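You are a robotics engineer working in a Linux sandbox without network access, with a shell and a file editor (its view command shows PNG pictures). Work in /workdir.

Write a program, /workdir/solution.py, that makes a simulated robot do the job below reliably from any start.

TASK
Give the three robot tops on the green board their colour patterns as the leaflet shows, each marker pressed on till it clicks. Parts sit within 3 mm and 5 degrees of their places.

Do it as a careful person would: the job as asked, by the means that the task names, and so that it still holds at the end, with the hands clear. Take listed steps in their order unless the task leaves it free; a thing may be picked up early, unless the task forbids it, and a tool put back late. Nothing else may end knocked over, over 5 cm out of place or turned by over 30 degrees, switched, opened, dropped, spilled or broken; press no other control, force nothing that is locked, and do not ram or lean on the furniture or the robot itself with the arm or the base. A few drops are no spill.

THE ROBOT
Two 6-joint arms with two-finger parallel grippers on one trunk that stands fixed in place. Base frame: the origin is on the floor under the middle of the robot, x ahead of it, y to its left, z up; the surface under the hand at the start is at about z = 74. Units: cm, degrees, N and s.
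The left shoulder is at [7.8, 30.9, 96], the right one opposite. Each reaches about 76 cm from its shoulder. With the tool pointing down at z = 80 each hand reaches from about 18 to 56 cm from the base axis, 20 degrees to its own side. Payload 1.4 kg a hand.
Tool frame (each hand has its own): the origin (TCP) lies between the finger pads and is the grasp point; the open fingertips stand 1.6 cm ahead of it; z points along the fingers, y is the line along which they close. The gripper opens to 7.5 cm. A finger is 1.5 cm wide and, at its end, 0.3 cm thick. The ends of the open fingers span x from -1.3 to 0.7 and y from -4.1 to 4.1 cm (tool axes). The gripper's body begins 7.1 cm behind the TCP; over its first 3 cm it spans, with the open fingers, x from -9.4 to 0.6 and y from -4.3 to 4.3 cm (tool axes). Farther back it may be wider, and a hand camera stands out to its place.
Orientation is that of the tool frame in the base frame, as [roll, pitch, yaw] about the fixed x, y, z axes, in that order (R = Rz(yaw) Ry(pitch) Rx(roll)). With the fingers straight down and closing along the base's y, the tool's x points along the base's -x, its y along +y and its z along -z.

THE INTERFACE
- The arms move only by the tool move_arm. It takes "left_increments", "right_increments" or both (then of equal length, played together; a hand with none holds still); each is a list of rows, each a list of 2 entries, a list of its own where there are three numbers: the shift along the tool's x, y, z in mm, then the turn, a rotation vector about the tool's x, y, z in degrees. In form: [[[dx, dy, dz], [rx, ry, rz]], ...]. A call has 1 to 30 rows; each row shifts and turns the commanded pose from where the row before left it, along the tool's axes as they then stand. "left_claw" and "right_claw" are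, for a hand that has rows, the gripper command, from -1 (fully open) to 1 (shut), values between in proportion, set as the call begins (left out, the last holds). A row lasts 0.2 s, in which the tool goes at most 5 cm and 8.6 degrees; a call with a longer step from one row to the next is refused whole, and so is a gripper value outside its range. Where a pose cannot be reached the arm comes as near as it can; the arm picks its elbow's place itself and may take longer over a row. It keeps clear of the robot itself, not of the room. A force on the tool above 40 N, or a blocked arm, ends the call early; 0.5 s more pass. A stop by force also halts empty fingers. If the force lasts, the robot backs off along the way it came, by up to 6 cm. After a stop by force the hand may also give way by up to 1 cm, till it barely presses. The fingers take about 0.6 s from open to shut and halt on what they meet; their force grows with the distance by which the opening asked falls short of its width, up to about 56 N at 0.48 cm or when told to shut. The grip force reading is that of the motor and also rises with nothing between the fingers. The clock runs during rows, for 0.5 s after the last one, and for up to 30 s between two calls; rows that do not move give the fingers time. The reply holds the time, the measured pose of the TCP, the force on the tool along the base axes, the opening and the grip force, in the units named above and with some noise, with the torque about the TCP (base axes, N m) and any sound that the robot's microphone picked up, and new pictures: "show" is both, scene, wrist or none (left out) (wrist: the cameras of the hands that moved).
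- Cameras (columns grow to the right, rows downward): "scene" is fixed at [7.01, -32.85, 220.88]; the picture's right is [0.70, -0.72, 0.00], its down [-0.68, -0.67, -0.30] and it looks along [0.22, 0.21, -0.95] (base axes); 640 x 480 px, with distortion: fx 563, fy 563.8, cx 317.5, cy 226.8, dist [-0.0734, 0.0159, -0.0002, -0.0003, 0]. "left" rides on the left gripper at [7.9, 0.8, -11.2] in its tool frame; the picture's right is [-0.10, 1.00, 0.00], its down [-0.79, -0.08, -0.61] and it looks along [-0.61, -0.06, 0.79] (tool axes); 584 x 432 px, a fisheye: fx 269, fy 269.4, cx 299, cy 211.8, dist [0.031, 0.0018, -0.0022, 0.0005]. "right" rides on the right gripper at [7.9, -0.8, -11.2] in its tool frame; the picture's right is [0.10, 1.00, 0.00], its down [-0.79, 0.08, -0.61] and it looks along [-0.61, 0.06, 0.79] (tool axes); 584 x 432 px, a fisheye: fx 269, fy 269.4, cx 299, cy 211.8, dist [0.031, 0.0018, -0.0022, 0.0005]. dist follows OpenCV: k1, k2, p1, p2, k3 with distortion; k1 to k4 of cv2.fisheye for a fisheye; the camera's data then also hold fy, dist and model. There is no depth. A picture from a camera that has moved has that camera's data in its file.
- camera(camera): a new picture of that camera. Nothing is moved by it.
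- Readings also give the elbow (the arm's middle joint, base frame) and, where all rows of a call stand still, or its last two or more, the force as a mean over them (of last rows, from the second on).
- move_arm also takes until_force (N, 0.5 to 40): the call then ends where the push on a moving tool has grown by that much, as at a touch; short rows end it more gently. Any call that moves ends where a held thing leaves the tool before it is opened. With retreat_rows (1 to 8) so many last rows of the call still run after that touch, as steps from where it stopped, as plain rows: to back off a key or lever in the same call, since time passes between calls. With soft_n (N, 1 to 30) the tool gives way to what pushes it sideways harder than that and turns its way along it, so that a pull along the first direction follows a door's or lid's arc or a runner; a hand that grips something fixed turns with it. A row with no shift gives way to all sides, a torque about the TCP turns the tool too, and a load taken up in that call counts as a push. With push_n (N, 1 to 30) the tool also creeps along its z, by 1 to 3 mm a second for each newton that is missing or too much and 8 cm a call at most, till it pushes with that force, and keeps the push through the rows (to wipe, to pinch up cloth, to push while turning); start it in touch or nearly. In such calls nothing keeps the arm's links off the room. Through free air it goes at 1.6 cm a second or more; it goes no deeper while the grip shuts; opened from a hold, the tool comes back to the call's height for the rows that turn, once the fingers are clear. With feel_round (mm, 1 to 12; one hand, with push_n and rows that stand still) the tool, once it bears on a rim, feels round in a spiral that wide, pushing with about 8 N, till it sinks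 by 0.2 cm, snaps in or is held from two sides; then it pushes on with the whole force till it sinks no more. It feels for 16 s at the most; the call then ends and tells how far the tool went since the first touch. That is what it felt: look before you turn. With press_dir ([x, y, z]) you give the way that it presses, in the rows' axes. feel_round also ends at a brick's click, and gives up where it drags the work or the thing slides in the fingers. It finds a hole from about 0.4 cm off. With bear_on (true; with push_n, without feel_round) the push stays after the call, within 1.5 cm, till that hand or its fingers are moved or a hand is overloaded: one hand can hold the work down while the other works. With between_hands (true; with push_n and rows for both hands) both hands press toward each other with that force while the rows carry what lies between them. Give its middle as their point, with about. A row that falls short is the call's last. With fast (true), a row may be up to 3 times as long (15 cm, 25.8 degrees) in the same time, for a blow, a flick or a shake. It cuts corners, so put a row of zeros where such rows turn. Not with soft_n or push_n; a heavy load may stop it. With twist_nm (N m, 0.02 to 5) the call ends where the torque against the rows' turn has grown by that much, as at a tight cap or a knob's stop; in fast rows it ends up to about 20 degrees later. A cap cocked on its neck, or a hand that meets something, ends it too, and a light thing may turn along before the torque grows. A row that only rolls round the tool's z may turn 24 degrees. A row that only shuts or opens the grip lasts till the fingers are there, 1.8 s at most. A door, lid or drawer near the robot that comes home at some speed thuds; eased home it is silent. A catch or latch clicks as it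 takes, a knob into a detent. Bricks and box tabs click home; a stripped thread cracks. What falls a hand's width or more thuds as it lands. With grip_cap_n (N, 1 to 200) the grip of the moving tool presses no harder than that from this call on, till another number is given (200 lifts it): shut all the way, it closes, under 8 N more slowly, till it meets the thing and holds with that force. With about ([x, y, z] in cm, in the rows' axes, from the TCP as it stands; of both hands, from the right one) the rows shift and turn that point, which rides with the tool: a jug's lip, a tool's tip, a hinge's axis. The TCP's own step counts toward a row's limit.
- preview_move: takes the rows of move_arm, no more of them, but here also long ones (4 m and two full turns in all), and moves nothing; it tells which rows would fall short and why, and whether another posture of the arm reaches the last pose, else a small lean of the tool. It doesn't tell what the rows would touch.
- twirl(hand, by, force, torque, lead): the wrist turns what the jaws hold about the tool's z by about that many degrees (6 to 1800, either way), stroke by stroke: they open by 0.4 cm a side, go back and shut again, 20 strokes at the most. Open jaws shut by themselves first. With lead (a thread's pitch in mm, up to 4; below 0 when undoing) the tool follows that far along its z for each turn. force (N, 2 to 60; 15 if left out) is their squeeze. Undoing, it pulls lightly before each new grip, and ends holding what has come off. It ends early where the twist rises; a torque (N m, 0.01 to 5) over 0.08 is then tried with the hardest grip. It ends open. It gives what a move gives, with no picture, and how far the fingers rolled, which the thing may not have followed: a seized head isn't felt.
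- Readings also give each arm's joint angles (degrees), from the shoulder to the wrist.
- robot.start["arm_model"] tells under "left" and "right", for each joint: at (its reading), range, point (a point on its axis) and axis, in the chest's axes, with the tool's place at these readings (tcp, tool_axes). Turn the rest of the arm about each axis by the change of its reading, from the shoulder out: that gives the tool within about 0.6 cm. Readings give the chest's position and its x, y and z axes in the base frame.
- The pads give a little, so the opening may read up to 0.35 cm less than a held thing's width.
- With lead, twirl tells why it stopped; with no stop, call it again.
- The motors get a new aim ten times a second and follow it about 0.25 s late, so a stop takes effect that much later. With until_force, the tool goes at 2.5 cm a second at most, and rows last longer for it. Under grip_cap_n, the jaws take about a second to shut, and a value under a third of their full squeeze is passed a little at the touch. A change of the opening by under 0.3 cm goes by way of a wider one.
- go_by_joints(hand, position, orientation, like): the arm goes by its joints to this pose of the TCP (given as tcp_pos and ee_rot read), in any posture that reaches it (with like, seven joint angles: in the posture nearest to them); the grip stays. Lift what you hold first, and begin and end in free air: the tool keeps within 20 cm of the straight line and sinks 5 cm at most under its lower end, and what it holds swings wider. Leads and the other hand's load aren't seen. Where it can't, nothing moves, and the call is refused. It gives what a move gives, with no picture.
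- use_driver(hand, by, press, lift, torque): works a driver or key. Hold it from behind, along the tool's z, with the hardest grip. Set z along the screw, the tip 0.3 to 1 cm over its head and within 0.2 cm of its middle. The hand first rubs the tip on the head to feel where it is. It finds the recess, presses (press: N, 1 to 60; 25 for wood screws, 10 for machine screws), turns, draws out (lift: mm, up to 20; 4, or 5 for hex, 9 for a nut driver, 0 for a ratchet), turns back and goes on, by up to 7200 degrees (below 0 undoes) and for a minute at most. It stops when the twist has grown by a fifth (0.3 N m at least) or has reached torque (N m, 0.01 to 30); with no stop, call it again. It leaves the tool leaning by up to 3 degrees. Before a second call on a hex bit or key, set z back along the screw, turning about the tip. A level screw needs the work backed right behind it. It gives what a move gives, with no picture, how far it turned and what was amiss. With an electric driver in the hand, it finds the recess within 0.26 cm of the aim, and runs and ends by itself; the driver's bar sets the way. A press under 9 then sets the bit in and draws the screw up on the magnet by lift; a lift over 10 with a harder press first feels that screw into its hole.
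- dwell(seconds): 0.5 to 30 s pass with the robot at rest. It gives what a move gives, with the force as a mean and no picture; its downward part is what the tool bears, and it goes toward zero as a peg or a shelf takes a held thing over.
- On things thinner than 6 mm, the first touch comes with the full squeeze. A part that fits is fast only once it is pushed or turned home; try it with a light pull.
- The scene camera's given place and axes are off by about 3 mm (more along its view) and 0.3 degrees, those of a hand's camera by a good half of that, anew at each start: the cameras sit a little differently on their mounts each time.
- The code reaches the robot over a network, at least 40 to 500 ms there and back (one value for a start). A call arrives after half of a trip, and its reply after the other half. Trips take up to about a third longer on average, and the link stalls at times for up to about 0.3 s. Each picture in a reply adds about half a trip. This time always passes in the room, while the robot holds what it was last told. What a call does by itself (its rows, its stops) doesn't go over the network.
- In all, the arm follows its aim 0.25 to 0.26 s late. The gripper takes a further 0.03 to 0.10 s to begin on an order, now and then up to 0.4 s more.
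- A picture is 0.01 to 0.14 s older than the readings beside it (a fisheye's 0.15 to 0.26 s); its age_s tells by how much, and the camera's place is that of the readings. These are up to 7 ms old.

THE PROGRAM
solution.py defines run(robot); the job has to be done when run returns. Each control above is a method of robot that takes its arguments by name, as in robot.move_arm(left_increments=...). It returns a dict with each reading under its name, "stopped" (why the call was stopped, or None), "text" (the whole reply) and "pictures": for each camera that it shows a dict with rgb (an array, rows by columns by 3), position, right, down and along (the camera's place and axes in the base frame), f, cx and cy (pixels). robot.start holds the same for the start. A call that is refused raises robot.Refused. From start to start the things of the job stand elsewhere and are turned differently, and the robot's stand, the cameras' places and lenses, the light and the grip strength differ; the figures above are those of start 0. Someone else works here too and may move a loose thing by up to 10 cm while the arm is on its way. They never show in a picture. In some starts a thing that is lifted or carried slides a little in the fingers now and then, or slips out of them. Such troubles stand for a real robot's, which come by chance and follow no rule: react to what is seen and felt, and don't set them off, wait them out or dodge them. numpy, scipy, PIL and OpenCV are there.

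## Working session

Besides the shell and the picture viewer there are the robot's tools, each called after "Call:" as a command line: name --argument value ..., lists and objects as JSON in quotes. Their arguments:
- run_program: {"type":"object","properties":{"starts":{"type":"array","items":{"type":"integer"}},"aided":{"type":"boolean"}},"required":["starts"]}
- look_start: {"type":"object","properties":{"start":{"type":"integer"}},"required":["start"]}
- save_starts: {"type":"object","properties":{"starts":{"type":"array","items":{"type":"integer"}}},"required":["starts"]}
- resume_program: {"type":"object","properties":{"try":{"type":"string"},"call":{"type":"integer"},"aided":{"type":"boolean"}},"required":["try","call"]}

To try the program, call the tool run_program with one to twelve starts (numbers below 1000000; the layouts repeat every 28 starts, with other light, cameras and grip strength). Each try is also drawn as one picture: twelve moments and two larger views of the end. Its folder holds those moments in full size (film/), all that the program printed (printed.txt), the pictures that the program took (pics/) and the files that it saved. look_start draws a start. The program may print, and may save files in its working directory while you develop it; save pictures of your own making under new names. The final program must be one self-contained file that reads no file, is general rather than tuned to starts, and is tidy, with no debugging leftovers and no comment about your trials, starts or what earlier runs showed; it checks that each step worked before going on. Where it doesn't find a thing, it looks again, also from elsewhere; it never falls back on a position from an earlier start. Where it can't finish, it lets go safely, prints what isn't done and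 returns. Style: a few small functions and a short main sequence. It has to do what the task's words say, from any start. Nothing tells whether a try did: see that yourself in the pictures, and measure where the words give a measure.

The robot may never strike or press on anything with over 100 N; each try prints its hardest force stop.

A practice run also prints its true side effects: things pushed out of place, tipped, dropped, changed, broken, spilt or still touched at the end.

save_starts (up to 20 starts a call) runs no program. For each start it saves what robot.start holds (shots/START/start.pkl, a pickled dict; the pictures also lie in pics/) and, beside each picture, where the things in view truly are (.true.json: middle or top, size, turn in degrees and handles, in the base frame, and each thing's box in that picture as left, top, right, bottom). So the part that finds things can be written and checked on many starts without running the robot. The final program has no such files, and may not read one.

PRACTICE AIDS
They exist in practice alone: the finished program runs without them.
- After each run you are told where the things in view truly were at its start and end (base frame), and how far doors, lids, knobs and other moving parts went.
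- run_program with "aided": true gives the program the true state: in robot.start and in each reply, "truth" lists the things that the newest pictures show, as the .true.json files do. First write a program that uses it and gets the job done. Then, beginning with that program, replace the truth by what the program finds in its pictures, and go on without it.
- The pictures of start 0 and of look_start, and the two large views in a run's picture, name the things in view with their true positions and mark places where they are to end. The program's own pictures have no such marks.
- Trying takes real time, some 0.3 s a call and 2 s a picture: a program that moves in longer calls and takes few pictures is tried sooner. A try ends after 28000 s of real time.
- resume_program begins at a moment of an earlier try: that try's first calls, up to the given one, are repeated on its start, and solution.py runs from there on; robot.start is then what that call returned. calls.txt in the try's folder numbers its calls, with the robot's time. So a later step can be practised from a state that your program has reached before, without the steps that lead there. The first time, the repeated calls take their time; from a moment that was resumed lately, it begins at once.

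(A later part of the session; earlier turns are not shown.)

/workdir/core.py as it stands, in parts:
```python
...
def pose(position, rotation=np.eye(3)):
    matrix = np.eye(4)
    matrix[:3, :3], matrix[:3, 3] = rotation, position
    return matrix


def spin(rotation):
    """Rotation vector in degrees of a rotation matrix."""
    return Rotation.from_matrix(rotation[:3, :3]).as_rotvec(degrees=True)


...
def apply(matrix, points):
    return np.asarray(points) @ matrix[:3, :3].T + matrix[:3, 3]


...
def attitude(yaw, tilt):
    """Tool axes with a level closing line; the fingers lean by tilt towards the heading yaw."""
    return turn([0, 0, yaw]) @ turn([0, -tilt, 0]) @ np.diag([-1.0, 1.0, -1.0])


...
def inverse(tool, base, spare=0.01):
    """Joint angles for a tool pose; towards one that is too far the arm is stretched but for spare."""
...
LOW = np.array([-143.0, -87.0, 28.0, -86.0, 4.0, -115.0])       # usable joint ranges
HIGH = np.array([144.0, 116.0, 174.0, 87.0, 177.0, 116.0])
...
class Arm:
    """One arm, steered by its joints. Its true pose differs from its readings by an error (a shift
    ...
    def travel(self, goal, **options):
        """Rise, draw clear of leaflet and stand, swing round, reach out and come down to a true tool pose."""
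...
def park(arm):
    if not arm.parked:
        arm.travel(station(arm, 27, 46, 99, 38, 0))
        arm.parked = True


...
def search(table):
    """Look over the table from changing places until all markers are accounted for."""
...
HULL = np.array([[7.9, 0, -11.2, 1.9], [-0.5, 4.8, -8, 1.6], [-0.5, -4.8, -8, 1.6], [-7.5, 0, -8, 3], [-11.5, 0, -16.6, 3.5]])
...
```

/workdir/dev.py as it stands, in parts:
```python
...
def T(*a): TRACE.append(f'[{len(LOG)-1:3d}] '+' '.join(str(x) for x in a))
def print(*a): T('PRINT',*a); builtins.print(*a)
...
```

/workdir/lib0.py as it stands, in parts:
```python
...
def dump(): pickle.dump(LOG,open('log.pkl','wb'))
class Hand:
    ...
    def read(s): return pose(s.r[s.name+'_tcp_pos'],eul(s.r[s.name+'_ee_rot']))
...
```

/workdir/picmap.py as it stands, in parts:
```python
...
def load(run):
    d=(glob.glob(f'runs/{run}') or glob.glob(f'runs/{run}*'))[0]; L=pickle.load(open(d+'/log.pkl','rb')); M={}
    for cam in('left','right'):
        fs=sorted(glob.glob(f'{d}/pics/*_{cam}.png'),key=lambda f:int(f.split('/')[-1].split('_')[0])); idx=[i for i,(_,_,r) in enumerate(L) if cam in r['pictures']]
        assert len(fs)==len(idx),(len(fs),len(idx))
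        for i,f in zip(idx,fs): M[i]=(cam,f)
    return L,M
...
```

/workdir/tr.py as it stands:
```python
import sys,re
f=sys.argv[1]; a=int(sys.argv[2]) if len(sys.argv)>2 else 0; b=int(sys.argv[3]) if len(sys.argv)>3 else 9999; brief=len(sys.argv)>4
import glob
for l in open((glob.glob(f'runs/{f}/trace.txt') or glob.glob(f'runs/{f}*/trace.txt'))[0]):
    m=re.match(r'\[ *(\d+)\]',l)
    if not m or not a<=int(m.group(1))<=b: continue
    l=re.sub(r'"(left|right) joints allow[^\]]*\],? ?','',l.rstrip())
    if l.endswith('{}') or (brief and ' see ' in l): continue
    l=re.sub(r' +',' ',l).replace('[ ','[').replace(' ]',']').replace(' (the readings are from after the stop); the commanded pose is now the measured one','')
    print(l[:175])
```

Call:
run_program --starts '[18,7,8,23]' --aided true

```text
start 18: the program ran to its end; ended at 935 s after 319 calls; force stops 0; side effects: none; picture: runs/017_start18/film.png
truly, at the start (base frame, cm): team marker middle [26.5, -20.6, 74.5], turned 141.0 degrees; number marker middle [48.4, 46.3, 74.5], turned -167.0 degrees; number marker middle [43.3, -45.2, 74.5], turned 94.0 degrees; number marker middle [45.9, 35.7, 74.5], turned -171.0 degrees; number marker middle [18.2, -16.3, 74.5], turned -113.0 degrees; team marker middle [21.0, 1.5, 74.5], turned 144.0 degrees; number marker middle [25.5, 15.8, 74.5], turned -167.0 degrees; number marker middle [58.7, -41.6, 74.5], turned -58.0 degrees; number marker middle [35.6, 42.5, 74.5], turned 64.0 degrees; number marker middle [26.6, -8.0, 74.5], turned -161.0 degrees; team marker middle [55.4, 28.5, 74.5], turned -122.0 degrees; number marker middle [18.4, 22.4, 74.5], turned -64.0 degrees; number marker middle [23.7, -37.1, 74.5], turned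 -31.0 degrees; number marker middle [26.0, 28.5, 74.5], turned -143.0 degrees; number marker middle [51.2, -29.3, 74.5], turned 71.0 degrees; leaflet middle [69.5, -2.7, 87.3], turned -92.0 degrees
truly, at the end (base frame, cm): team marker middle [39.8, -17.3, 76.4], turned 148.0 degrees; number marker middle [45.3, 15.8, 76.4], turned 143.0 degrees; number marker middle [36.3, -4.5, 76.4], turned 155.0 degrees; number marker middle [45.3, 22.8, 76.4], turned 171.0 degrees; number marker middle [18.2, -16.3, 74.5], turned -113.0 degrees; team marker middle [21.0, 1.5, 74.5], turned 144.0 degrees; number marker middle [36.3, 13.8, 76.4], turned -99.0 degrees; number marker middle [36.3, 6.5, 76.4], turned 4.0 degrees; number marker middle [36.3, 24.8, 76.4], turned 31.0 degrees; number marker middle [45.3, -2.5, 76.4], turned -153.0 degrees; team marker middle [39.8, 19.3, 76.4], turned -98.0 degrees; number marker middle [36.3, -11.8, 76.4], turned -99.0 degrees; number marker middle [45.3, -20.8, 76.4], turned 45.0 degrees; number marker middle [45.3, 4.5, 76.4], turned -132.0 degrees; number marker middle [45.3, -13.8, 76.4], turned 132.0 degrees
Setback: a green marker is not where it was.
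Setback: the left arm fell short.
Setback: a green marker is not where it was.
Setback: the left arm fell short.
Setback: the left arm fell short.
Setback: stopped in row 22 (right hand): the arm was blocked (arm near the robot's body); the commanded pose is now the measured one.
Setback: the right arm fell short.
Setback: the right arm fell short.
Setback: the right arm fell short.
Setback: the right arm fell short.
Setback: stopped in row 24 (left hand): the arm was blocked (arm near the robot's body); the commanded pose is now the measured one.
Setback: the right arm fell short.
Setback: the left arm fell short.
Setback: the right arm fell short.
Setback: the right arm fell short.
Setback: the right arm fell short.
Setback: the right arm fell short.
Setback: the right arm fell short.
Setback: the right arm fell short.
Setback: the right arm fell short.
Setback: the right arm fell short.
Setback: the right arm fell short.
Setback: the left arm fell short.
Setback: the left arm fell short.
Setback: the left arm fell short.
Setback: the left arm fell short.
Setback: the left arm fell short.
Setback: a green marker is not where it was.
Setback: a green marker is not where it was.
Setback: stopped in row 18 (right hand): the arm was blocked (arm near the robot's body); the commanded pose is now the measured one.
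Setback: the right arm fell short.
Setback: a pink marker is not where it was.
Setback: a pink marker is not where it was.
Setback: a pink marker is not where it was.
Setback: a pink marker is not where it was.
Setback: a pink marker is not where it was.
Setback: a pink marker is not where it was.
Setback: a pink marker is not where it was.
Setback: a pink marker is not where it was.
Setback: a pink marker is not where it was.
Setback: stopped in row 8 (right hand): the arm was blocked (arm near the robot's body); the commanded pose is now the measured one.
Setback: the right arm fell short.
Setback: the right arm fell short.
Not done: the yellow marker at the centre of the middle top.
Not done: the pink marker at the near right of the right top.
{'pick': 55, 'fit': 13, 'press': 25, 'let_go': 14, 'search': 13, 'set_down': 1} real 1118 pics 105

start 7: the program ran to its end; ended at 605 s after 277 calls; force stops 0; side effects: none; picture: runs/017_start7/film.png
truly, at the start (base frame, cm): team marker middle [30.1, -37.3, 74.5], turned -160.0 degrees; number marker middle [35.7, 33.7, 74.5], turned -40.0 degrees; number marker middle [42.8, -36.7, 74.5], turned -19.0 degrees; number marker middle [52.4, 25.0, 74.5], turned 138.0 degrees; number marker middle [57.9, -38.7, 74.5], turned -66.0 degrees; team marker middle [25.0, -7.7, 74.5], turned 81.0 degrees; number marker middle [21.2, 19.5, 74.5], turned -6.0 degrees; number marker middle [52.7, -23.2, 74.5], turned -63.0 degrees; number marker middle [24.8, 3.3, 74.5], turned -125.0 degrees; number marker middle [21.4, 10.4, 74.5], turned -148.0 degrees; team marker middle [21.5, 28.9, 74.5], turned -156.0 degrees; number marker middle [53.4, -11.5, 74.5], turned -172.0 degrees; number marker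 middle [26.5, -46.0, 74.5], turned 139.0 degrees; number marker middle [24.6, 37.1, 74.5], turned 133.0 degrees; number marker middle [51.5, -47.8, 74.5], turned 34.0 degrees; leaflet middle [69.8, -8.7, 87.3], turned -99.0 degrees
truly, at the end (base frame, cm): team marker middle [30.1, -37.3, 74.5], turned -160.0 degrees; number marker middle [36.3, 19.8, 76.4], turned -65.0 degrees; number marker middle [36.3, 1.5, 76.4], turned 57.0 degrees; number marker middle [45.3, 17.8, 76.4], turned 127.0 degrees; number marker middle [57.9, -38.7, 74.5], turned -66.0 degrees; team marker middle [39.8, -4.0, 76.4], turned 99.0 degrees; number marker middle [21.2, 19.5, 74.5], turned -6.0 degrees; number marker middle [45.3, -7.5, 76.4], turned -61.0 degrees; number marker middle [45.3, -0.5, 76.4], turned -159.0 degrees; number marker middle [21.4, 10.4, 74.5], turned -148.0 degrees; team marker middle [39.8, 14.3, 76.4], turned -178.0 degrees; number marker middle [36.3, 8.8, 76.4], turned -131.0 degrees; number marker middle [26.5, -46.0, 74.5], turned 139.0 degrees; number marker middle [45.3, 10.8, 76.4], turned 46.0 degrees; number marker middle [51.5, -47.8, 74.5], turned 34.0 degrees
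m fell short.
Setback: the right arm fell short.
Setback: the right arm fell short.
Setback: the right arm fell short.
Setback: the right arm fell short.
Setback: the right arm fell short.
Setback: the right arm fell short.
Setback: the right arm fell short.
Setback: the right arm fell short.
Setback: the right arm fell short.
Setback: the right arm fell short.
Setback: the right arm fell short.
Setback: the right arm fell short.
Setback: the right arm fell short.
Setback: the right arm fell short.
Setback: the right arm fell short.
Setback: the right arm fell short.
Setback: the right arm fell short.
Setback: the right arm fell short.
Setback: the right arm fell short.
Setback: the right arm fell short.
Setback: the right arm fell short.
Setback: the right arm fell short.
Setback: the right arm fell short.
Setback: the right arm fell short.
Setback: the right arm fell short.
Setback: the right arm fell short.
Setback: the right arm fell short.
Setback: the right arm fell short.
Setback: the right arm fell short.
Setback: the right arm fell short.
Setback: the right arm fell short.
Setback: the right arm fell short.
Setback: the right arm fell short.
Setback: the right arm fell short.
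Setback: the right arm fell short.
Setback: the right arm fell short.
Setback: the right arm fell short.
Setback: the right arm fell short.
Setback: the right arm fell short.
Setback: the right arm fell short.
Setback: the right arm fell short.
Setback: the right arm fell short.
Setback: the right arm fell short.
Setback: the right arm fell short.
Setback: the right arm fell short.
Setback: the right arm fell short.
Setback: the right arm fell short.
Setback: the right arm fell short.
Setback: the right arm fell short.
Setback: the right arm fell short.
Setback: the right arm fell short.
Setback: the right arm fell short.
Setback: the right arm fell short.
Setback: the right arm fell short.
Setback: the right arm fell short.
Setback: the right arm fell short.
Setback: the right arm fell short.
Setback: the right arm fell short.
Not done: the green marker at the near right of the middle top.
Not done: the blue marker at the centre of the right top.
Not done: the pink marker at the far left of the right top.
Not done: the pink marker at the far right of the right top.
Not done: the green marker at the near left of the right top.
Not done: the pink marker at the near right of the right top.
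{'pick': 96, 'fit': 9, 'press': 21, 'let_go': 9, 'press_from_above': 1} real 751 pics 54

start 8: the program ran to its end; ended at 551 s after 275 calls; force stops 0; side effects: none; picture: runs/017_start8/film.png
truly, at the start (base frame, cm): team marker middle [24.9, -25.9, 74.5], turned 49.0 degrees; number marker middle [49.5, 23.8, 74.5], turned -3.0 degrees; number marker middle [56.8, -46.7, 74.5], turned -174.0 degrees; number marker middle [46.3, 37.8, 74.5], turned -75.0 degrees; number marker middle [51.9, -15.7, 74.5], turned -75.0 degrees; team marker middle [22.8, -11.1, 74.5], turned -86.0 degrees; number marker middle [25.8, 2.4, 74.5], turned 37.0 degrees; number marker middle [42.9, -40.6, 74.5], turned 93.0 degrees; number marker middle [32.8, 37.9, 74.5], turned -63.0 degrees; number marker middle [21.5, -17.8, 74.5], turned -3.0 degrees; team marker middle [67.9, 19.9, 74.5], turned -112.0 degrees; number marker middle [18.8, 4.5, 74.5], turned -3.0 degrees; number marker middle [20.3, -40.0, 74.5], turned -9.0 degrees; number marker middle [32.8, 28.4, 74.5], turned -40.0 degrees; number marker middle [50.4, -50.6, 74.5], turned 74.0 degrees; leaflet middle [67.6, -11.6, 87.3], turned -92.0 degrees
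truly, at the end (base frame, cm): team marker middle [24.9, -25.9, 74.5], turned 49.0 degrees; number marker middle [45.3, -5.5, 76.4], turned -6.0 degrees; number marker middle [56.8, -46.7, 74.5], turned -174.0 degrees; number marker middle [45.3, 12.8, 76.4], turned -98.0 degrees; number marker middle [51.9, -15.7, 74.5], turned -75.0 degrees; team marker middle [39.8, -9.0, 76.4], turned -123.0 degrees; number marker middle [36.3, 3.8, 76.4], turned 26.0 degrees; number marker middle [42.9, -40.6, 74.5], turned 93.0 degrees; number marker middle [45.3, 5.8, 76.4], turned -112.0 degrees; number marker middle [21.5, -17.8, 74.5], turned -3.0 degrees; team marker middle [39.8, 9.3, 76.4], turned -154.0 degrees; number marker middle [20.3, -40.0, 74.5], turned -9.0 degrees; number marker middle [36.3, 14.8, 76.4], turned -63.0 degrees; number marker middle [50.4, -50.6, 74.5], turned 74.0 degrees
 left arm fell short.
Setback: the left arm fell short.
Setback: the left arm fell short.
Setback: the left arm fell short.
Setback: the left arm fell short.
Setback: the left arm fell short.
Setback: the left arm fell short.
Setback: the left arm fell short.
Setback: the left arm fell short.
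Setback: the left arm fell short.
Setback: the left arm fell short.
Setback: the left arm fell short.
Setback: the left arm fell short.
Setback: the left arm fell short.
Setback: the left arm fell short.
Setback: the left arm fell short.
Setback: the left arm fell short.
Setback: the left arm fell short.
Setback: the left arm fell short.
Setback: the left arm fell short.
Setback: the left arm fell short.
Setback: the left arm fell short.
Setback: the left arm fell short.
Setback: the left arm fell short.
Setback: the left arm fell short.
Setback: the left arm fell short.
Setback: the left arm fell short.
Setback: the left arm fell short.
Setback: the left arm fell short.
Setback: the left arm fell short.
Setback: the left arm fell short.
Setback: the left arm fell short.
Setback: the left arm fell short.
Setback: the left arm fell short.
Setback: the left arm fell short.
Setback: the left arm fell short.
Setback: the left arm fell short.
Setback: the left arm fell short.
Setback: the left arm fell short.
Setback: the left arm fell short.
Setback: the left arm fell short.
Setback: the left arm fell short.
Setback: the left arm fell short.
Setback: the left arm fell short.
Setback: the left arm fell short.
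Setback: the left arm fell short.
Setback: the left arm fell short.
Setback: the left arm fell short.
Setback: the left arm fell short.
Setback: the left arm fell short.
Setback: the left arm fell short.
Setback: the left arm fell short.
Setback: the left arm fell short.
Setback: the left arm fell short.
Setback: the left arm fell short.
Setback: the left arm fell short.
Setback: the left arm fell short.
Not done: the green marker at the far right of the middle top.
Not done: the green marker at the near left of the middle top.
Not done: the green marker at the near right of the middle top.
Not done: the blue marker at the centre of the right top.
Not done: the pink marker at the far left of the right top.
Not done: the pink marker at the far right of the right top.
Not done: the green marker at the near left of the right top.
Not done: the pink marker at the near right of the right top.
{'pick': 34, 'set_down': 1, 'let_go': 8, 'fit': 7, 'press': 11} real 712 pics 54

start 23: the program ran to its end; ended at 798 s after 305 calls; force stops 0; side effects: none; picture: runs/017_start23/film.png
truly, at the start (base frame, cm): team marker middle [35.6, -31.9, 74.5], turned -27.0 degrees; number marker middle [50.9, 25.3, 74.5], turned -16.0 degrees; number marker middle [45.0, -45.6, 74.5], turned -57.0 degrees; number marker middle [36.0, 3.6, 74.5], turned 101.0 degrees; number marker middle [54.4, -56.3, 74.5], turned 156.0 degrees; team marker middle [36.4, -16.7, 74.5], turned 15.0 degrees; number marker middle [32.1, 35.1, 74.5], turned -156.0 degrees; number marker middle [33.2, -43.6, 74.5], turned 63.0 degrees; number marker middle [69.1, 25.5, 74.5], turned -48.0 degrees; number marker middle [30.6, -4.6, 74.5], turned -128.0 degrees; team marker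 middle [34.2, 15.9, 74.5], turned 136.0 degrees; number marker middle [28.2, -21.4, 74.5], turned 84.0 degrees; number marker middle [36.2, -53.8, 74.5], turned -178.0 degrees; number marker middle [49.9, 16.4, 74.5], turned 59.0 degrees; number marker middle [71.4, -51.3, 74.5], turned 170.0 degrees
truly, at the end (base frame, cm): team marker middle [49.8, -32.3, 76.4], turned -26.0 degrees; number marker middle [55.3, 0.8, 76.4], turned -21.0 degrees; number marker middle [46.3, -26.8, 76.4], turned 0.0 degrees; number marker middle [46.3, -1.2, 76.4], turned 108.0 degrees; number marker middle [46.3, -37.8, 76.4], turned -166.0 degrees; team marker middle [49.8, -14.0, 76.4], turned 22.0 degrees; number marker middle [55.3, 7.8, 76.4], turned 178.0 degrees; number marker middle [46.3, -19.5, 76.4], turned 104.0 degrees; number marker middle [46.3, 9.8, 76.4], turned -71.0 degrees; number marker middle [55.3, -17.5, 76.4], turned -159.0 degrees; team marker middle [49.8, 4.3, 76.4], turned 132.0 degrees; number marker middle [46.3, -8.5, 76.4], turned 41.0 degrees; number marker middle [55.3, -35.8, 76.4], turned -147.0 degrees; number marker middle [55.3, -10.5, 76.4], turned 73.0 degrees; number marker middle [55.3, -28.8, 76.4], turned -176.0 degrees
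{'pick': 18, 'fit': 15, 'press': 35, 'let_go': 18, 'set_down': 3} real 1027 pics 101
```

```bash
cd /workdir && for s in 18 7 8; do echo == $s; python tr.py 017_start$s | grep -E "pick|SHORT|stopped|not where|board|fit " | cut -c1-170 | awk '{k=$0; sub(/^\[ *[0-9]+\]/,"",k); sub(/ t=.*/,"",k); gsub(/[0-9.]+ (cm|degrees)/,"",k); c[k]++; if(c[k]<=2) print}' | head -64; done
```

```text
== 18
[6] board [40.19 0.92] [array([-0.94, -0.01, 0.07, -2.79, 0.52, 0.34]), array([-0.79, -0.11, 0.35, -2.15, 0.66, -0.67])] {'green': 0, 'pink': 0, 'blue': 0, 'yellow': 0}
[7] pick left blue [55.73 28.54 74.48] tilt 12 t=12.2
[13] fit centre of the left top [40.08 19.21 76.4]
[22] pick left green [46.13 35.6 74.46] tilt 12 t=62.2
[28] fit far left of the left top [45.54 22.75 76.4]
[37] pick left pink [48.56 46.39 74.46] tilt 12 t=98.0
[43] fit far right of the left top [45.58 15.75 76.4]
[55] pick left pink [35.74 42.52 74.49] tilt 12 t=143.7
[61] fit near left of the left top [36.55 24.67 76.4]
[70] pick left green [18.77 22.11 74.45] tilt -13 t=180.2
[72] PRINT Setback: a green marker is not where it was.
[75] pick left green [18.74 22.2 74.47] tilt -13 t=191.2
[76] SHORT ["row 15 (row 15: the arm would meet the robot's body; short by 0.3 cm and 0.0 degrees)"]
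[76] pick left green [18.74 22.2 74.47] tilt -13 t=203.6
[78] PRINT Setback: a green marker is not where it was.
[81] pick left green [18.77 22.15 74.47] tilt -13 t=212.8
[82] SHORT ["row 16 (row 16: the arm would meet the robot's body; short by 0.8 cm and 1.0 degrees)"]
[82] pick left green [18.77 22.15 74.47] tilt -13 t=225.0
[84] SHORT ["row 1 (row 1: the arm would meet the robot's body; short by 0.1 cm and 3.0 degrees)"]
[84] pick left green [25.86 15.57 74.47] tilt 5 t=227.8
[91] fit near right of the left top [36.61 13.72 76.4]
[101] pick right yellow [21.44 1.42 74.47] tilt 20 t=221.0
[102] !! {'stopped': "stopped in row 22 (right hand): the arm was blocked (arm near the robot's body); the commanded pose is now the measured one"}
[102] PRINT Setback: stopped in row 22 (right hand): the arm was blocked (arm near the robot's body); the commanded pose is now the measured one.
[102] pick right yellow [21.44 1.42 74.47] tilt 20 t=278.8
[103] SHORT ["row 3 (row 3: the arm would meet the robot's body; short by 1.5 cm and 2.0 degrees)"]
[103] pick right yellow [21.44 1.42 74.47] tilt 25 t=280.7
[104] SHORT ["row 1 (row 1: the arm would meet the robot's body; short by 1.1 cm and 7.0 degrees)"]
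[105] pick right yellow [21.44 1.42 74.47] tilt 25 t=283.8
[106] SHORT ["row 3 (row 3: the arm would meet the robot's body; short by 1.7 cm and 2.0 degrees)"]
[107] pick left yellow [21.44 1.42 74.47] tilt 25 t=278.8
[108] !! {'stopped': "stopped in row 24 (left hand): the arm was blocked (arm near the robot's body); the commanded pose is now the measured one"}
[108] PRINT Setback: stopped in row 24 (left hand): the arm was blocked (arm near the robot's body); the commanded pose is now the measured one.
[110] SHORT ["row 24 (row 24: the arm would meet the robot's body; short by 1.6 cm and 2.0 degrees)"]
[111] pick left yellow [21.44 1.42 74.47] tilt 25 t=302.9
[112] SHORT ["row 22 (row 22: the arm would meet the robot's body; short by 0.3 cm and 1.0 degrees)"]
[114] SHORT ["row 22 (row 22: the arm would meet the robot's body; short by 0.9 cm and 2.0 degrees)"]
[115] SHORT ["row 2 (row 2: the arm would meet the robot's body; short by 0.7 cm and 4.0 degrees)"]
[116] SHORT ["row 2 (row 2: the arm would meet the robot's body; short by 0.4 cm and 2.0 degrees)"]
[116] pick right yellow [21.44 1.42 74.47] tilt 30 t=334.3
[121] pick left pink [26.22 28.33 74.47] tilt 5 t=325.3
[129] fit far left of the middle top [45.65 4.45 76.4]
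[138] pick right green [27.26 -8.07 74.45] tilt 5 t=347.1
[144] fit far right of the middle top [45.69 -2.55 76.4]
[155] pick right green [59.38 -41.66 74.46] tilt 20 t=438.3
[165] fit near left of the middle top [36.66 6.37 76.4]
[174] pick right green [43.93 -45.33 74.47] tilt 12 t=490.8
[181] fit near right of the middle top [36.72 -4.58 76.4]
[190] pick right blue [27.01 -20.73 74.47] tilt -4 t=534.2
[196] fit centre of the right top [40.29 -17.38 76.4]
[205] pick right pink [18.63 -16.42 74.48] tilt -13 t=571.2
[206] SHORT ["row 11 (row 11: the arm would meet the robot's body; short by 1.3 cm and 2.0 degrees)"]
[206] pick right pink [18.63 -16.42 74.48] tilt -13 t=575.3
[207] pick right pink [51.83 -29.36 74.48] tilt 12 t=577.1
[213] fit far left of the right top [45.75 -13.85 76.4]
[225] pick right pink [24.25 -37.51 74.49] tilt 5 t=624.1
[231] fit far right of the right top [45.79 -20.85 76.4]
[241] pick left green [18.73 22.26 74.49] tilt -13 t=395.6
[242] SHORT ["row 16 (row 16: the arm would meet the robot's body; short by 1.0 cm and 2.0 degrees)"]
[242] pick left green [18.73 22.26 74.49] tilt -13 t=672.5
[245] pick left green [18.73 22.26 74.49] tilt -22 t=679.9
[251] pick left green [18.72 22.26 74.47] tilt -13 t=693.2
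[256] pick left green [18.74 22.22 74.47] tilt -22 t=715.9
[268] pick left green [25.59 16.83 74.47] tilt 12 t=767.8
== 7
[6] board [39.63 -3.97] [array([1.63, 0.46, -0.36, 3.78, -1.34, 0.66]), array([1.04, 0.1 , -0.15, 3.83, -1.14, -0.15])] {'green': 0, 'pink': 0, 'blue': 0, 'yellow': 0}
[7] pick left blue [21.87 29.3 74.48] tilt -13 t=10.7
[13] fit centre of the left top [39.93 14.33 76.4]
[31] pick left green [52.72 24.87 74.48] tilt 20 t=77.9
[40] fit far left of the left top [45.47 17.74 76.4]
[54] pick left pink [25.14 37.46 74.48] tilt 5 t=132.3
[60] fit far right of the left top [45.35 10.74 76.4]
[69] pick left pink [36.2 33.85 74.41] tilt 12 t=170.6
[75] fit near left of the left top [36.53 19.86 76.4]
[86] pick right green [21.35 19.94 74.5] tilt 20 t=22.5
[87] SHORT ["row 25 (row 25: the arm would meet the robot's body; short by 1.7 cm and 3.0 degrees)"]
[87] !! {'stopped': "stopped in row 25 (right hand): the arm was blocked (arm near the robot's body); the commanded pose is now the measured one"}
[87] PRINT Setback: stopped in row 25 (right hand): the arm was blocked (arm near the robot's body); the commanded pose is now the measured one.
[87] pick right green [21.35 19.94 74.5] tilt 20 t=217.8
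[88] SHORT ["row 4 (row 4: the arm would meet the robot's body; short by 0.7 cm and 1.0 degrees)"]
[88] pick right green [21.6 10.7 74.44] tilt 30 t=219.8
[89] SHORT ["row 4 (row 4: the arm would meet the robot's body; short by 0.4 cm and 1.0 degrees)"]
[89] pick right green [21.6 10.7 74.44] tilt 20 t=221.8
[90] SHORT ["row 2 (row 2: the arm would meet the robot's body; short by 0.4 cm and 2.0 degrees)"]
[90] pick right green [53.17 -11.87 74.4] tilt 20 t=223.4
[97] fit near right of the left top [36.34 8.91 76.4]
[108] pick left yellow [24.83 -7.69 74.39] tilt 12 t=217.8
[114] fit centre of the middle top [39.63 -3.97 76.4]
[124] pick right pink [24.85 3.45 74.45] tilt 12 t=273.3
[131] fit far left of the middle top [45.16 -0.56 76.4]
[142] pick right green [52.32 -23.43 74.43] tilt 20 t=362.8
[149] fit far right of the middle top [45.04 -7.56 76.4]
[171] pick right green [42.08 -36.63 74.47] tilt 12 t=434.7
[177] fit near left of the middle top [36.22 1.57 76.4]
[190] pick right green [21.28 19.95 74.48] tilt 20 t=483.5
[191] SHORT ["row 9 (row 9: the arm would meet the robot's body; short by 2.3 cm and 3.0 degrees)"]
[191] pick right green [21.28 19.95 74.48] tilt 20 t=487.2
[192] SHORT ["row 1 (row 1: the arm would meet the robot's body; short by 2.6 cm and 4.0 degrees)"]
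[192] pick right green [21.31 10.94 74.47] tilt 25 t=488.7
[193] SHORT ["row 3 (row 3: the arm would meet the robot's body; short by 2.5 cm and 3.0 degrees)"]
[193] pick right green [21.31 10.94 74.47] tilt 25 t=490.9
[194] SHORT ["row 3 (row 3: the arm would meet the robot's body; short by 2.2 cm and 2.0 degrees)"]
[194] pick right green [21.28 19.95 74.48] tilt 25 t=493.0
[195] SHORT ["row 1 (row 1: the arm would meet the robot's body; short by 2.6 cm and 3.0 degrees)"]
[197] pick right green [21.31 10.94 74.47] tilt 30 t=497.6
[198] pick right green [21.28 19.95 74.48] tilt 25 t=499.1
[201] pick right green [21.31 10.94 74.47] tilt 20 t=504.1
[204] pick right blue [29.43 -37.62 74.3] tilt 12 t=509.4
[205] pick right blue [29.43 -37.62 74.3] tilt 12 t=510.6
[208] pick right blue [29.43 -37.62 74.3] tilt 5 t=514.4
[210] pick right blue [29.43 -37.62 74.3] tilt 5 t=517.2
[215] pick right blue [29.43 -37.62 74.3] tilt 20 t=523.5
[218] pick right pink [57.27 -39. 74.46] tilt 12 t=527.7
[219] pick right pink [57.27 -39. 74.46] tilt 12 t=528.9
[220] pick right pink [25.48 -47.72 74.48] tilt 12 t=530.0
[221] pick right pink [25.48 -47.72 74.48] tilt 12 t=531.2
[222] pick right pink [50.78 -48.1 74.45] tilt 20 t=532.6
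[223] pick right pink [50.78 -48.1 74.45] tilt 20 t=533.9
[224] pick right pink [57.27 -39. 74.46] tilt 20 t=535.2
[225] pick right pink [57.27 -39. 74.46] tilt 20 t=536.6
[227] pick right pink [25.48 -47.72 74.48] tilt 5 t=539.4
[228] pick right pink [50.78 -48.1 74.45] tilt 12 t=540.8
[229] pick right pink [50.78 -48.1 74.45] tilt 12 t=542.1
[235] pick right pink [50.78 -48.1 74.45] tilt 5 t=549.5
[238] pick right pink [25.48 -47.72 74.48] tilt 5 t=553.1
[250] pick right green [21.31 10.94 74.47] tilt 30 t=568.7
[251] SHORT ["row 2 (row 2: the arm would meet the robot's body; short by 2.3 cm and 2.0 degrees)"]
[257] pick right green [21.28 19.95 74.48] tilt 30 t=580.6
[265] pick right pink [25.48 -47.72 74.48] tilt 20 t=590.7
== 8
[6] board [40.05 -9.24] [array([0.03, 0.04, 0.23, -0.58, -0.8 , 0.97]), array([-1.31, 0.11, 0.21, -2.62, -1.42, -1.78])] {'green': 0, 'pink': 0, 'blue': 0, 'yellow': 0}
[7] pick left blue [68.33 19.63 74.43] tilt 40 t=11.0
[19] pick left blue [40.24 29.92 74.48] tilt 5 t=57.9
[25] fit centre of the left top [40.16 9.06 76.4]
[34] pick left green [46.76 37.64 74.43] tilt 12 t=91.2
[40] fit far left of the left top [45.66 12.53 76.4]
[48] pick left pink [33.26 37.83 74.45] tilt 12 t=123.5
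[55] fit far right of the left top [45.61 5.53 76.4]
[65] pick left pink [33.18 28.3 74.49] tilt 12 t=162.7
[71] fit near left of the left top [36.69 14.56 76.4]
[79] pick left green [19.11 4.45 74.49] tilt -13 t=194.3
[80] SHORT ["row 10 (row 10: the arm would meet the robot's body; short by 0.7 cm and 0.0 degrees)"]
[80] pick left green [19.11 4.45 74.49] tilt -13 t=197.8
[81] SHORT ["row 1 (row 1: the arm would meet the robot's body; short by 0.3 cm and 1.0 degrees)"]
[82] pick right green [26.23 2.56 74.53] tilt 12 t=22.5
[88] fit near right of the left top [36.63 3.61 76.4]
[98] pick left yellow [23.1 -11.3 74.43] tilt 20 t=204.1
[99] !! {'stopped': "stopped in row 26 (left hand): the arm was blocked (arm near the robot's body); the commanded pose is now the measured one"}
[99] PRINT Setback: stopped in row 26 (left hand): the arm was blocked (arm near the robot's body); the commanded pose is now the measured one.
[99] pick left yellow [23.1 -11.3 74.43] tilt 20 t=249.5
[101] SHORT ["row 5 (row 5: the arm would meet the robot's body; short by 0.4 cm and 1.0 degrees)"]
[103] SHORT ["row 4 (row 4: the arm would meet the robot's body; short by 0.5 cm and 1.0 degrees)"]
[103] pick left yellow [23.1 -11.3 74.43] tilt 12 t=255.8
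[104] SHORT ["row 5 (row 5: the arm would meet the robot's body; short by 1.1 cm and 0.0 degrees)"]
[104] pick left yellow [23.1 -11.3 74.43] tilt 25 t=257.9
[113] SHORT ["row 1 (row 1: the arm would meet the robot's body; short by 0.8 cm and 1.0 degrees)"]
[113] pick left yellow [23.09 -11.2 74.45] tilt 12 t=275.4
[114] SHORT ["row 7 (row 7: the arm would meet the robot's body; short by 1.2 cm and 0.0 degrees)"]
[114] pick left yellow [23.09 -11.2 74.45] tilt 12 t=277.9
[117] pick right yellow [23.09 -11.2 74.45] tilt 20 t=249.5
[121] pick left yellow [23.01 -11.21 74.49] tilt 12 t=287.9
[122] SHORT ["row 24 (row 24: the arm would meet the robot's body; short by 0.7 cm and 1.0 degrees)"]
[122] pick left yellow [23.01 -11.21 74.49] tilt 20 t=308.6
[123] SHORT ["row 3 (row 3: the arm would meet the robot's body; short by 0.5 cm and 1.0 degrees)"]
[124] pick right yellow [23.01 -11.21 74.49] tilt 5 t=303.2
[130] fit centre of the middle top [40.05 -9.24 76.4]
[140] pick left pink [50.01 23.56 74.49] tilt 20 t=317.2
[148] fit far left of the middle top [45.55 -5.77 76.4]
[156] pick left green [21.63 -17.82 74.49] tilt 30 t=393.8
[159] pick left green [21.58 -17.84 74.4] tilt 30 t=402.5
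[160] SHORT ["row 4 (row 4: the arm would meet the robot's body; short by 0.4 cm and 0.0 degrees)"]
[161] SHORT ["row 3 (row 3: the arm would meet the robot's body; short by 2.6 cm and 0.0 degrees)"]
[162] SHORT ["row 2 (row 2: the arm would meet the robot's body; short by 0.7 cm and 0.0 degrees)"]
[166] pick left green [21.58 -17.84 74.4] tilt 30 t=412.4
[169] SHORT ["row 2 (row 2: the arm would meet the robot's body; short by 1.2 cm and 1.0 degrees)"]
[176] pick left green [21.58 -17.84 74.4] tilt 20 t=427.1
[185] SHORT ["row 6 (row 6: the arm would meet the robot's body; short by 0.3 cm and 0.0 degrees)"]
[192] pick left green [21.58 -17.84 74.4] tilt 20 t=452.6
```

```bash
cd /workdir && ls runs/017_start7/film; python - <<'E'
import cv2,glob,numpy as np
f=sorted(glob.glob('runs/017_start7/film/*'))
a=cv2.imread(f[-1]); b=cv2.imread(sorted(glob.glob('shots/7/pics/*scene.png'))[0]); print(a.shape,b.shape)
cv2.imwrite('tmp/s.png',np.hstack([cv2.resize(a,(960,600)),cv2.resize(b,(800,600))]))
E
grep -l preview *.py; python - <<'E'
import pickle,glob
for f in glob.glob('runs/*/printed.txt'):
    t=open(f).read()
    if 'would' in t and 'preview' in t or 'posture' in t: print(f,t[:1500]); break
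E
```

```text
00_0s.png
01_29s.png
02_56s.png
03_87s.png
04_117s.png
05_154s.png
06_195s.png
07_244s.png
08_306s.png
09_403s.png
10_501s.png
11_605s.png
(400, 640, 3) (480, 640, 3)
e1.py
e5.py
e6.py
runs/009_start2/printed.txt {'stopped': None, 'text': 'left hand would fall short: row 1, 13, 14, 15, 16, 17, 18, 19, 20, 21, 22, 23, 24, 25, 26, 27, 28, 29 (row 1: joint 4 at its end (1 is at the shoulder); short by 1.3 cm and 1.0 degrees; no clear posture reaches the last pose from here)', 'left hand would fall short': 'row 1, 13, 14, 15, 16, 17, 18, 19, 20, 21, 22, 23, 24, 25, 26, 27, 28, 29 (row 1: joint 4 at its end (1 is at the shoulder); short by 1.3 cm and 1.0 degrees; no clear posture reaches the last pose from here)', 'pictures': {}}
9 [57.48 49.74 74.5 ]
5 [57.41 49.84 74.5 ]
3.5 4 [-0.65 -0.17  3.35] [57.44 49.93 74.5 ]
1.5 4 [-0.82 -0.21  1.16] [57.54 49.99 74.5 ]
press [0.85 0.34 0.85] [-6.65, -1.78, 5.59] (array([57.1, 50.3, 74.5]), 0)
drag 1.5 [1.01 0.34 0.86] [3.45, 2.06, 3.43] (array([57.3, 50.3, 74.5]), 0)
drag 3 [-0.1  -0.11  0.82] [4.32, 1.69, 2.68] (array([57.3, 50.3, 74.5]), 0)
drag 5 [-2.73 -1.39 -0.14] [3.91, 1.64, 1.33] (array([57.1, 50.1, 74.5]), 0)
13 [64.46 27.98 74.5 ]
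7 [64.59 28.01 74.5 ]
3.5 3 [-0.67  0.27  3.46] [64.6  27.86 74.5 ]
1.5 4 [-0.83 -0.05  1.24] [64.52 27.65 74.5 ]
press [ 0.65 -0.    0.63] [-5.06, 0.6, 3.89] (array([63.6, 28.4, 74.5]), 0)
drag 1.5 [0.49 0.05 0.75] [5.72, 1.49, 2.63] (array([63.6, 28.4, 74.5]), 0)
drag 3 [-0.87  0.1   0.62] [4.51, 0.24, 0.39] (array([63.6, 28.3, 74.5]), 0)
drag 5 [-3.07  0.08  0.12] [6.36, 0.16, -1.13] (array([63.6, 28.3, 74.5]), 0)
4 [77.23 25.27 74.5 ]
5 [77.66 25.26 74.5 ]
3.5 2 [-0.79  0.17  3.53] [77.67 25.03 74.5 ]
1.5
```

View /workdir/tmp/s.png

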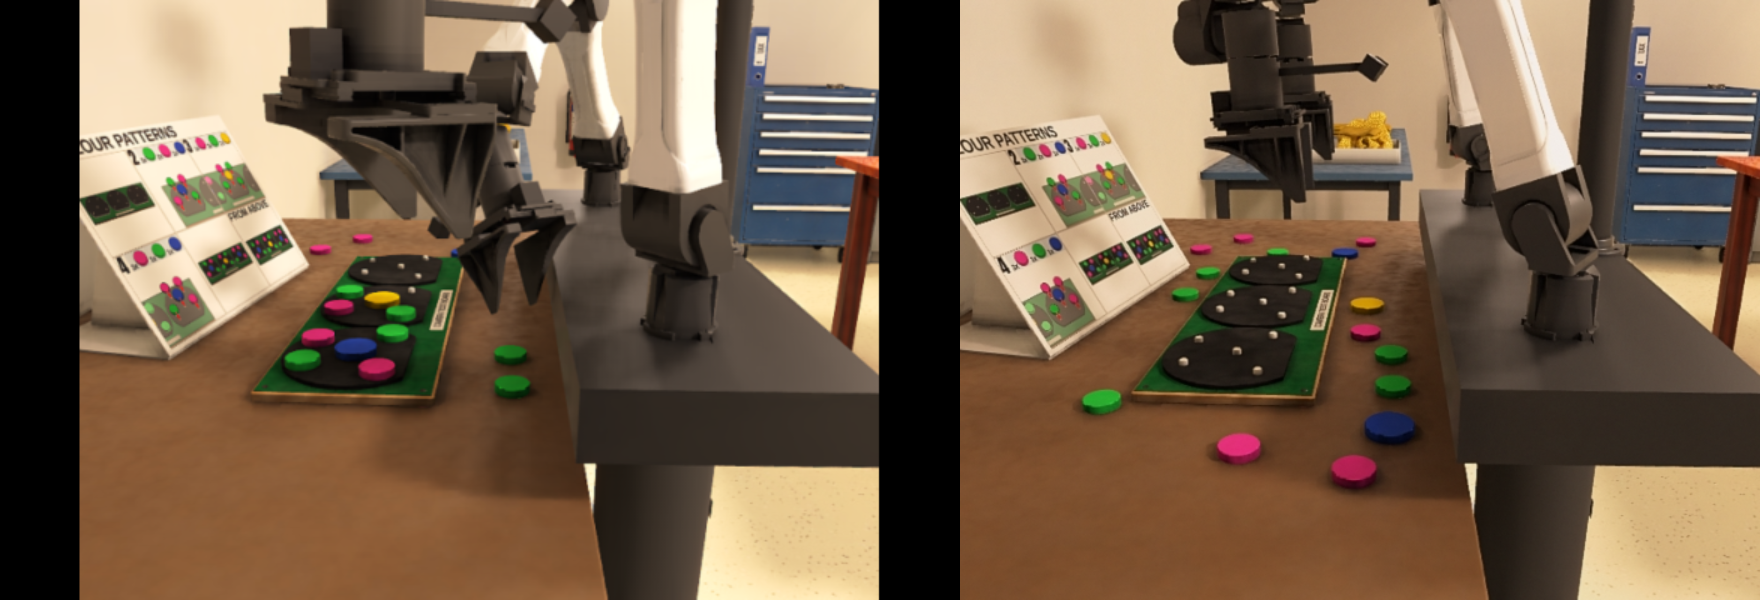

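```bash
cd /workdir && cat > x3.py <<'E'
def run(robot):
    arm=Arm(robot,'left'); arm.other=Arm(robot,'right'); arm.other.other=arm
    park(arm.other); arm.travel(pose([36,15,86],attitude(-20,8)),opening=6.2,rest=3)
    rng=np.random.default_rng(1); out=[]
    while len(out)<700:
        y=rng.uniform(-22,52); z=rng.choice([rng.uniform(74,77),rng.uniform(74,92)]); tilt=rng.uniform(-28,36)
        yaw=np.degrees(np.arctan2(y-30,16))+rng.uniform(-80,80); ax=attitude(yaw,tilt)
        xs=np.linspace(33,14,28)
        J=np.array([inverse(pose([x,y,z],ax),arm.base,0.5) for x in xs[:16]])
        if (J<LOW+1).any() or (J>HIGH-1).any() or J[:,2].min()<32: continue
        goals=[pose([36,y,max(z,84)],ax)]+[pose([x,y,z],ax) for x in xs]
        rows=[]; C=arm.command
        for G in goals:
            s=np.linalg.inv(C)@G; rows.append([(10*s[:3,3]).round(1).tolist(),spin(s).round(2).tolist()]); C=G
        try: r=robot._r.preview_move(left_increments=rows)
        except robot.Refused as e: T(e); continue
        out.append((y,z,yaw,tilt,r['text']))
    pickle.dump(out,open('prev.pkl','wb'))
E
cat core.py x3.py dev.py > solution.py
```

```text
(no output)
```

Call:
run_program --starts '[7]' --aided true

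```text
start 7: the program ran to its end; ended at 153 s after 702 calls; force stops 0; side effects: none; picture: runs/018_start7/film.png
truly, at the start (base frame, cm): team marker middle [30.1, -37.3, 74.5], turned -160.0 degrees; number marker middle [35.7, 33.7, 74.5], turned -40.0 degrees; number marker middle [42.8, -36.7, 74.5], turned -19.0 degrees; number marker middle [52.4, 25.0, 74.5], turned 138.0 degrees; number marker middle [57.9, -38.7, 74.5], turned -66.0 degrees; team marker middle [25.0, -7.7, 74.5], turned 81.0 degrees; number marker middle [21.2, 19.5, 74.5], turned -6.0 degrees; number marker middle [52.7, -23.2, 74.5], turned -63.0 degrees; number marker middle [24.8, 3.3, 74.5], turned -125.0 degrees; number marker middle [21.4, 10.4, 74.5], turned -148.0 degrees; team marker middle [21.5, 28.9, 74.5], turned -156.0 degrees; number marker middle [53.4, -11.5, 74.5], turned -172.0 degrees; number marker middle [26.5, -46.0, 74.5], turned 139.0 degrees; number marker middle [24.6, 37.1, 74.5], turned 133.0 degrees; number marker middle [51.5, -47.8, 74.5], turned 34.0 degrees; leaflet middle [69.8, -8.7, 87.3], turned -99.0 degrees
truly, at the end (base frame, cm): team marker middle [30.1, -37.3, 74.5], turned -160.0 degrees; number marker middle [35.7, 33.7, 74.5], turned -40.0 degrees; number marker middle [42.8, -36.7, 74.5], turned -19.0 degrees; number marker middle [52.4, 25.0, 74.5], turned 138.0 degrees; number marker middle [57.9, -38.7, 74.5], turned -66.0 degrees; team marker middle [25.0, -7.7, 74.5], turned 81.0 degrees; number marker middle [21.2, 19.5, 74.5], turned -6.0 degrees; number marker middle [52.7, -23.2, 74.5], turned -63.0 degrees; number marker middle [24.8, 3.3, 74.5], turned -125.0 degrees; number marker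 middle [21.4, 10.4, 74.5], turned -148.0 degrees; team marker middle [21.5, 28.9, 74.5], turned -156.0 degrees; number marker middle [53.4, -11.5, 74.5], turned -172.0 degrees; number marker middle [26.5, -46.0, 74.5], turned 139.0 degrees; number marker middle [24.6, 37.1, 74.5], turned 133.0 degrees; number marker middle [51.5, -47.8, 74.5], turned 34.0 degrees; leaflet middle [69.8, -8.7, 87.3], turned -99.0 degrees
{} real 407 pics 1
```

```bash
cd /workdir && cat > an37.py <<'E'
import pickle,re,collections,numpy as np
from core import *
np.set_printoptions(precision=2,suppress=True,linewidth=200)
D=pickle.load(open('runs/018_start7/prev.pkl','rb')); xs=np.linspace(33,14,28); S=[]; why=collections.Counter()
for y,z,yaw,tilt,t in D:
    m=re.search(r'row ([\d, ]+) \(row \d+: ([^;]*);',t)
    if not m: why[t[:50]]+=1; continue
    rows=[int(a) for a in m.group(1).split(',')]; why[(m.group(2),rows[0]<=2)]+=1
    if rows[0]>2 and 'body' in m.group(2): S.append((xs[rows[0]-2]+0.35,y,z,yaw,tilt,float(re.search(r'short by ([\d.]+)',t).group(1))))
print(why); S=np.array(S); print(len(S)); pickle.dump(S,open('tmp/S.pkl','wb'))
from e_tmp import *
E
sed -i '$d' an37.py; cat >> an37.py <<'E'
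H=HULL
R=[]
for x,y,z,yaw,tilt,sh in S:
    b=apply(pose([x,y,z],attitude(yaw,tilt)),np.r_[H[:,:3],[[0,0,0],[-4.4,0,-16.6]]])
    g=np.linalg.norm(np.maximum(np.c_[b[:,0]-16.2,b[:,2]-86.2,np.abs(b[:,1])-46],0),axis=1); R.append(g)
R=np.array(R)
o=np.argsort(S[:,3])
for i in o[::12]: print(S[i],R[i])
E
python an37.py
```

```text
Counter({("the arm would meet the robot's body", False): 596, 'every row is in reach': 85, ('joint 4 at its end (1 is at the shoulder)', True): 14, ("the arm can't take that pose from this posture", True): 5})
596
[  25.61  -11.19   75.58 -145.71   12.31    0.9 ] [17.76 13.12  7.71  4.76  8.61  9.41 10.95]
[  26.31    4.29   74.1  -132.52    6.29    0.4 ] [16.25 13.91  6.83  5.67  6.72 10.11  9.7 ]
[  26.31   10.23   75.94 -124.79   -6.16    0.8 ] [14.01 13.28  5.4   5.37  5.63 10.11  8.77]
[  23.5    -1.88   81.03 -114.5     3.82    0.4 ] [12.18 12.02  4.09  5.52 12.52  7.3  13.11]
[  22.79   -4.49   74.11 -108.91   32.82    0.9 ] [10.71 12.4   3.32  5.96 10.3   6.59  9.33]
[  22.79  -13.7    74.01 -102.     28.23    0.7 ] [ 9.14 11.98  2.59  6.01  9.98  6.59  8.69]
[ 22.79  17.06  74.95 -97.74  32.88   0.3 ] [ 8.31 11.88  2.37  6.33 11.06  6.59  8.9 ]
[ 22.09  22.88  75.64 -94.01  30.43   0.7 ] [ 6.76 10.93  1.36  5.72 11.19  5.89  8.62]
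[ 21.39   8.18  76.32 -87.85  -3.88   1.1 ] [ 5.25 10.02  0.43  5.49  8.18  5.19  8.36]
[ 21.39  16.26  76.78 -85.28 -25.52   0.9 ] [ 6.46 10.29  0.72  6.03  6.66  5.19  7.12]
[ 19.28  22.79  87.25 -82.21  21.69   1.  ] [ 8.67 11.46  8.67 11.82 21.05  3.25 18.31]
[ 21.39   3.6   74.83 -78.93 -12.56   0.9 ] [ 4.37 10.33  0.9   6.93  8.37  5.19  7.74]
[ 21.39  22.18  77.   -73.01 -12.49   0.5 ] [ 5.01 10.43  1.24  7.83 10.53  5.19  9.63]
[ 21.39  28.29  75.21 -67.37  -4.46   0.7 ] [ 2.61 10.05  1.19  8.3  11.12  5.19  9.03]
[ 21.39 -16.02  81.59 -62.23  17.92   0.8 ] [ 3.62  9.08  3.16  9.08 16.71  5.19 13.41]
[ 22.09  -0.87  75.83 -57.81  10.37   1.1 ] [ 0.68  9.45  1.32  9.05 13.08  5.89  9.44]
[ 24.2   -3.08  75.65 -54.88  24.68   0.9 ] [ 1.18 10.27  2.42 10.   13.7   8.    8.97]
[ 23.5    9.39  75.6  -52.36  10.27   0.6 ] [ 1.33 10.53  2.93 10.93 14.64  7.3  10.43]
[ 22.09  29.03  75.39 -49.41   3.26   1.  ] [ 0.34  9.56  2.27 10.47 14.27  5.89 10.11]
[ 26.31 -10.32  74.83 -45.48  23.2    0.4 ] [ 1.93 11.65  4.8  12.74 15.44 10.11 10.08]
[ 27.72 -15.84  75.86 -41.88  33.08   0.6 ] [ 2.04 11.79  5.38 12.96 15.48 11.52  9.6 ]
[ 19.98  41.37  75.31 -37.4    2.58   1.1 ] [ 0.47  6.81  0.98  9.45 13.79  3.78  8.91]
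[ 18.57  40.96  74.1  -35.17 -21.35   0.4 ] [ 1.21  7.9   2.37 10.46 16.07  2.37 10.81]
[ 17.87  39.39  75.58 -30.33 -25.06   0.6 ] [ 2.87  7.41  2.56 10.46 16.73  1.67 11.47]
[ 28.42 -13.9   75.8  -25.63  17.3    0.4 ] [ 2.42 12.59  8.43 16.54 19.77 12.22 13.39]
[ 27.72  25.93  75.21 -22.2   10.36   0.4 ] [ 2.46 12.46  8.83 17.02 20.61 11.52 14.16]
[ 19.98  47.32  76.89 -19.8   10.1    0.3 ] [ 4.63  7.64  1.3   9.41 14.79  4.    9.37]
[ 29.83  17.28  74.71 -17.41  27.31   1.  ] [ 2.03 11.99  9.12 16.49 18.23 13.63 11.39]
[ 27.02  20.45  75.4  -13.33   7.04   0.5 ] [ 1.85 11.45  9.24 17.11 21.16 10.82 14.49]
[17.16 14.99 85.35 -9.89  9.59  0.8 ] [ 8.88  7.19  7.12 10.81 19.81  0.96 16.44]
[20.68 47.25 74.25 -6.9  33.55  0.7 ] [2.79 6.59 0.   6.38 9.66 4.65 4.72]
[16.46  4.04 75.4  -3.32 -5.11  1.  ] [ 1.06  1.75  1.19  8.43 13.99  0.26  8.12]
[ 15.76  35.73  75.57   0.84 -18.8    0.7 ] [ 2.52  2.54  2.68  9.23 15.85  0.    9.78]
[ 16.46  37.41  76.66   5.09 -21.75   0.4 ] [ 3.79  3.25  4.1  10.15 17.1   0.26 11.29]
[21.39 28.09 77.8   7.65  7.69  0.8 ] [ 1.64  3.98  5.26 11.5  17.2   5.19 11.31]
[30.54  2.89 77.6   9.56 28.59  1.  ] [ 2.21 10.2  11.79 17.17 20.07 14.34 13.1 ]
[18.57 48.78 75.71 11.33 28.24  0.8 ] [ 0.38  6.83  0.04  6.13 11.1   3.66  6.53]
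[19.28 15.02 78.47 15.18  6.16  0.4 ] [ 2.56  1.5   3.99  9.5  15.93  3.08 10.8 ]
[ 17.87  35.63  79.24  21.32 -17.96   0.8 ] [ 6.13  2.71  6.17 10.61 17.45  1.67 12.75]
[29.83 24.75 76.46 25.97 24.61  0.6 ] [ 2.98  8.94 13.15 16.78 19.64 13.63 13.15]
[27.02 48.12 75.28 29.62 10.24  0.8 ] [ 2.33  9.61 12.38 16.78 20.54 11.02 13.8 ]
[29.13 43.71 75.51 38.38 32.91  0.8 ] [ 2.96  6.87 12.83 14.46 16.44 12.93 10.41]
[27.72 36.19 75.63 44.1  24.93  0.8 ] [ 2.99  6.08 12.76 13.98 16.81 11.52 11.3 ]
[17.87 25.92 89.15 51.08  8.37  0.6 ] [12.89 10.94 12.02 13.21 22.28  3.39 20.22]
[ 19.98  39.26  74.07  55.67 -15.72   0.8 ] [ 1.44  1.31  9.24  9.13 13.99  3.78  9.11]
[ 19.98  36.38  84.19  63.86 -16.66   0.5 ] [11.14  5.55 10.82  8.69 15.75  3.78 14.81]
[ 20.68  35.03  74.33  71.44 -24.     0.8 ] [ 3.96  1.11 10.21  7.7  11.34  4.48  8.05]
[20.68 33.   83.52 81.42 15.89  0.8 ] [ 6.59  5.15 10.35  8.79 17.31  4.48 15.15]
[14.35 48.97 74.69 89.9  -4.09  0.5 ] [ 0.22  4.05  5.   11.02 16.19  2.97  9.77]
[ 19.98  38.87  85.94 105.82  -5.63   0.8 ] [12.95  7.66 11.11  7.18 16.09  3.78 15.98]
```

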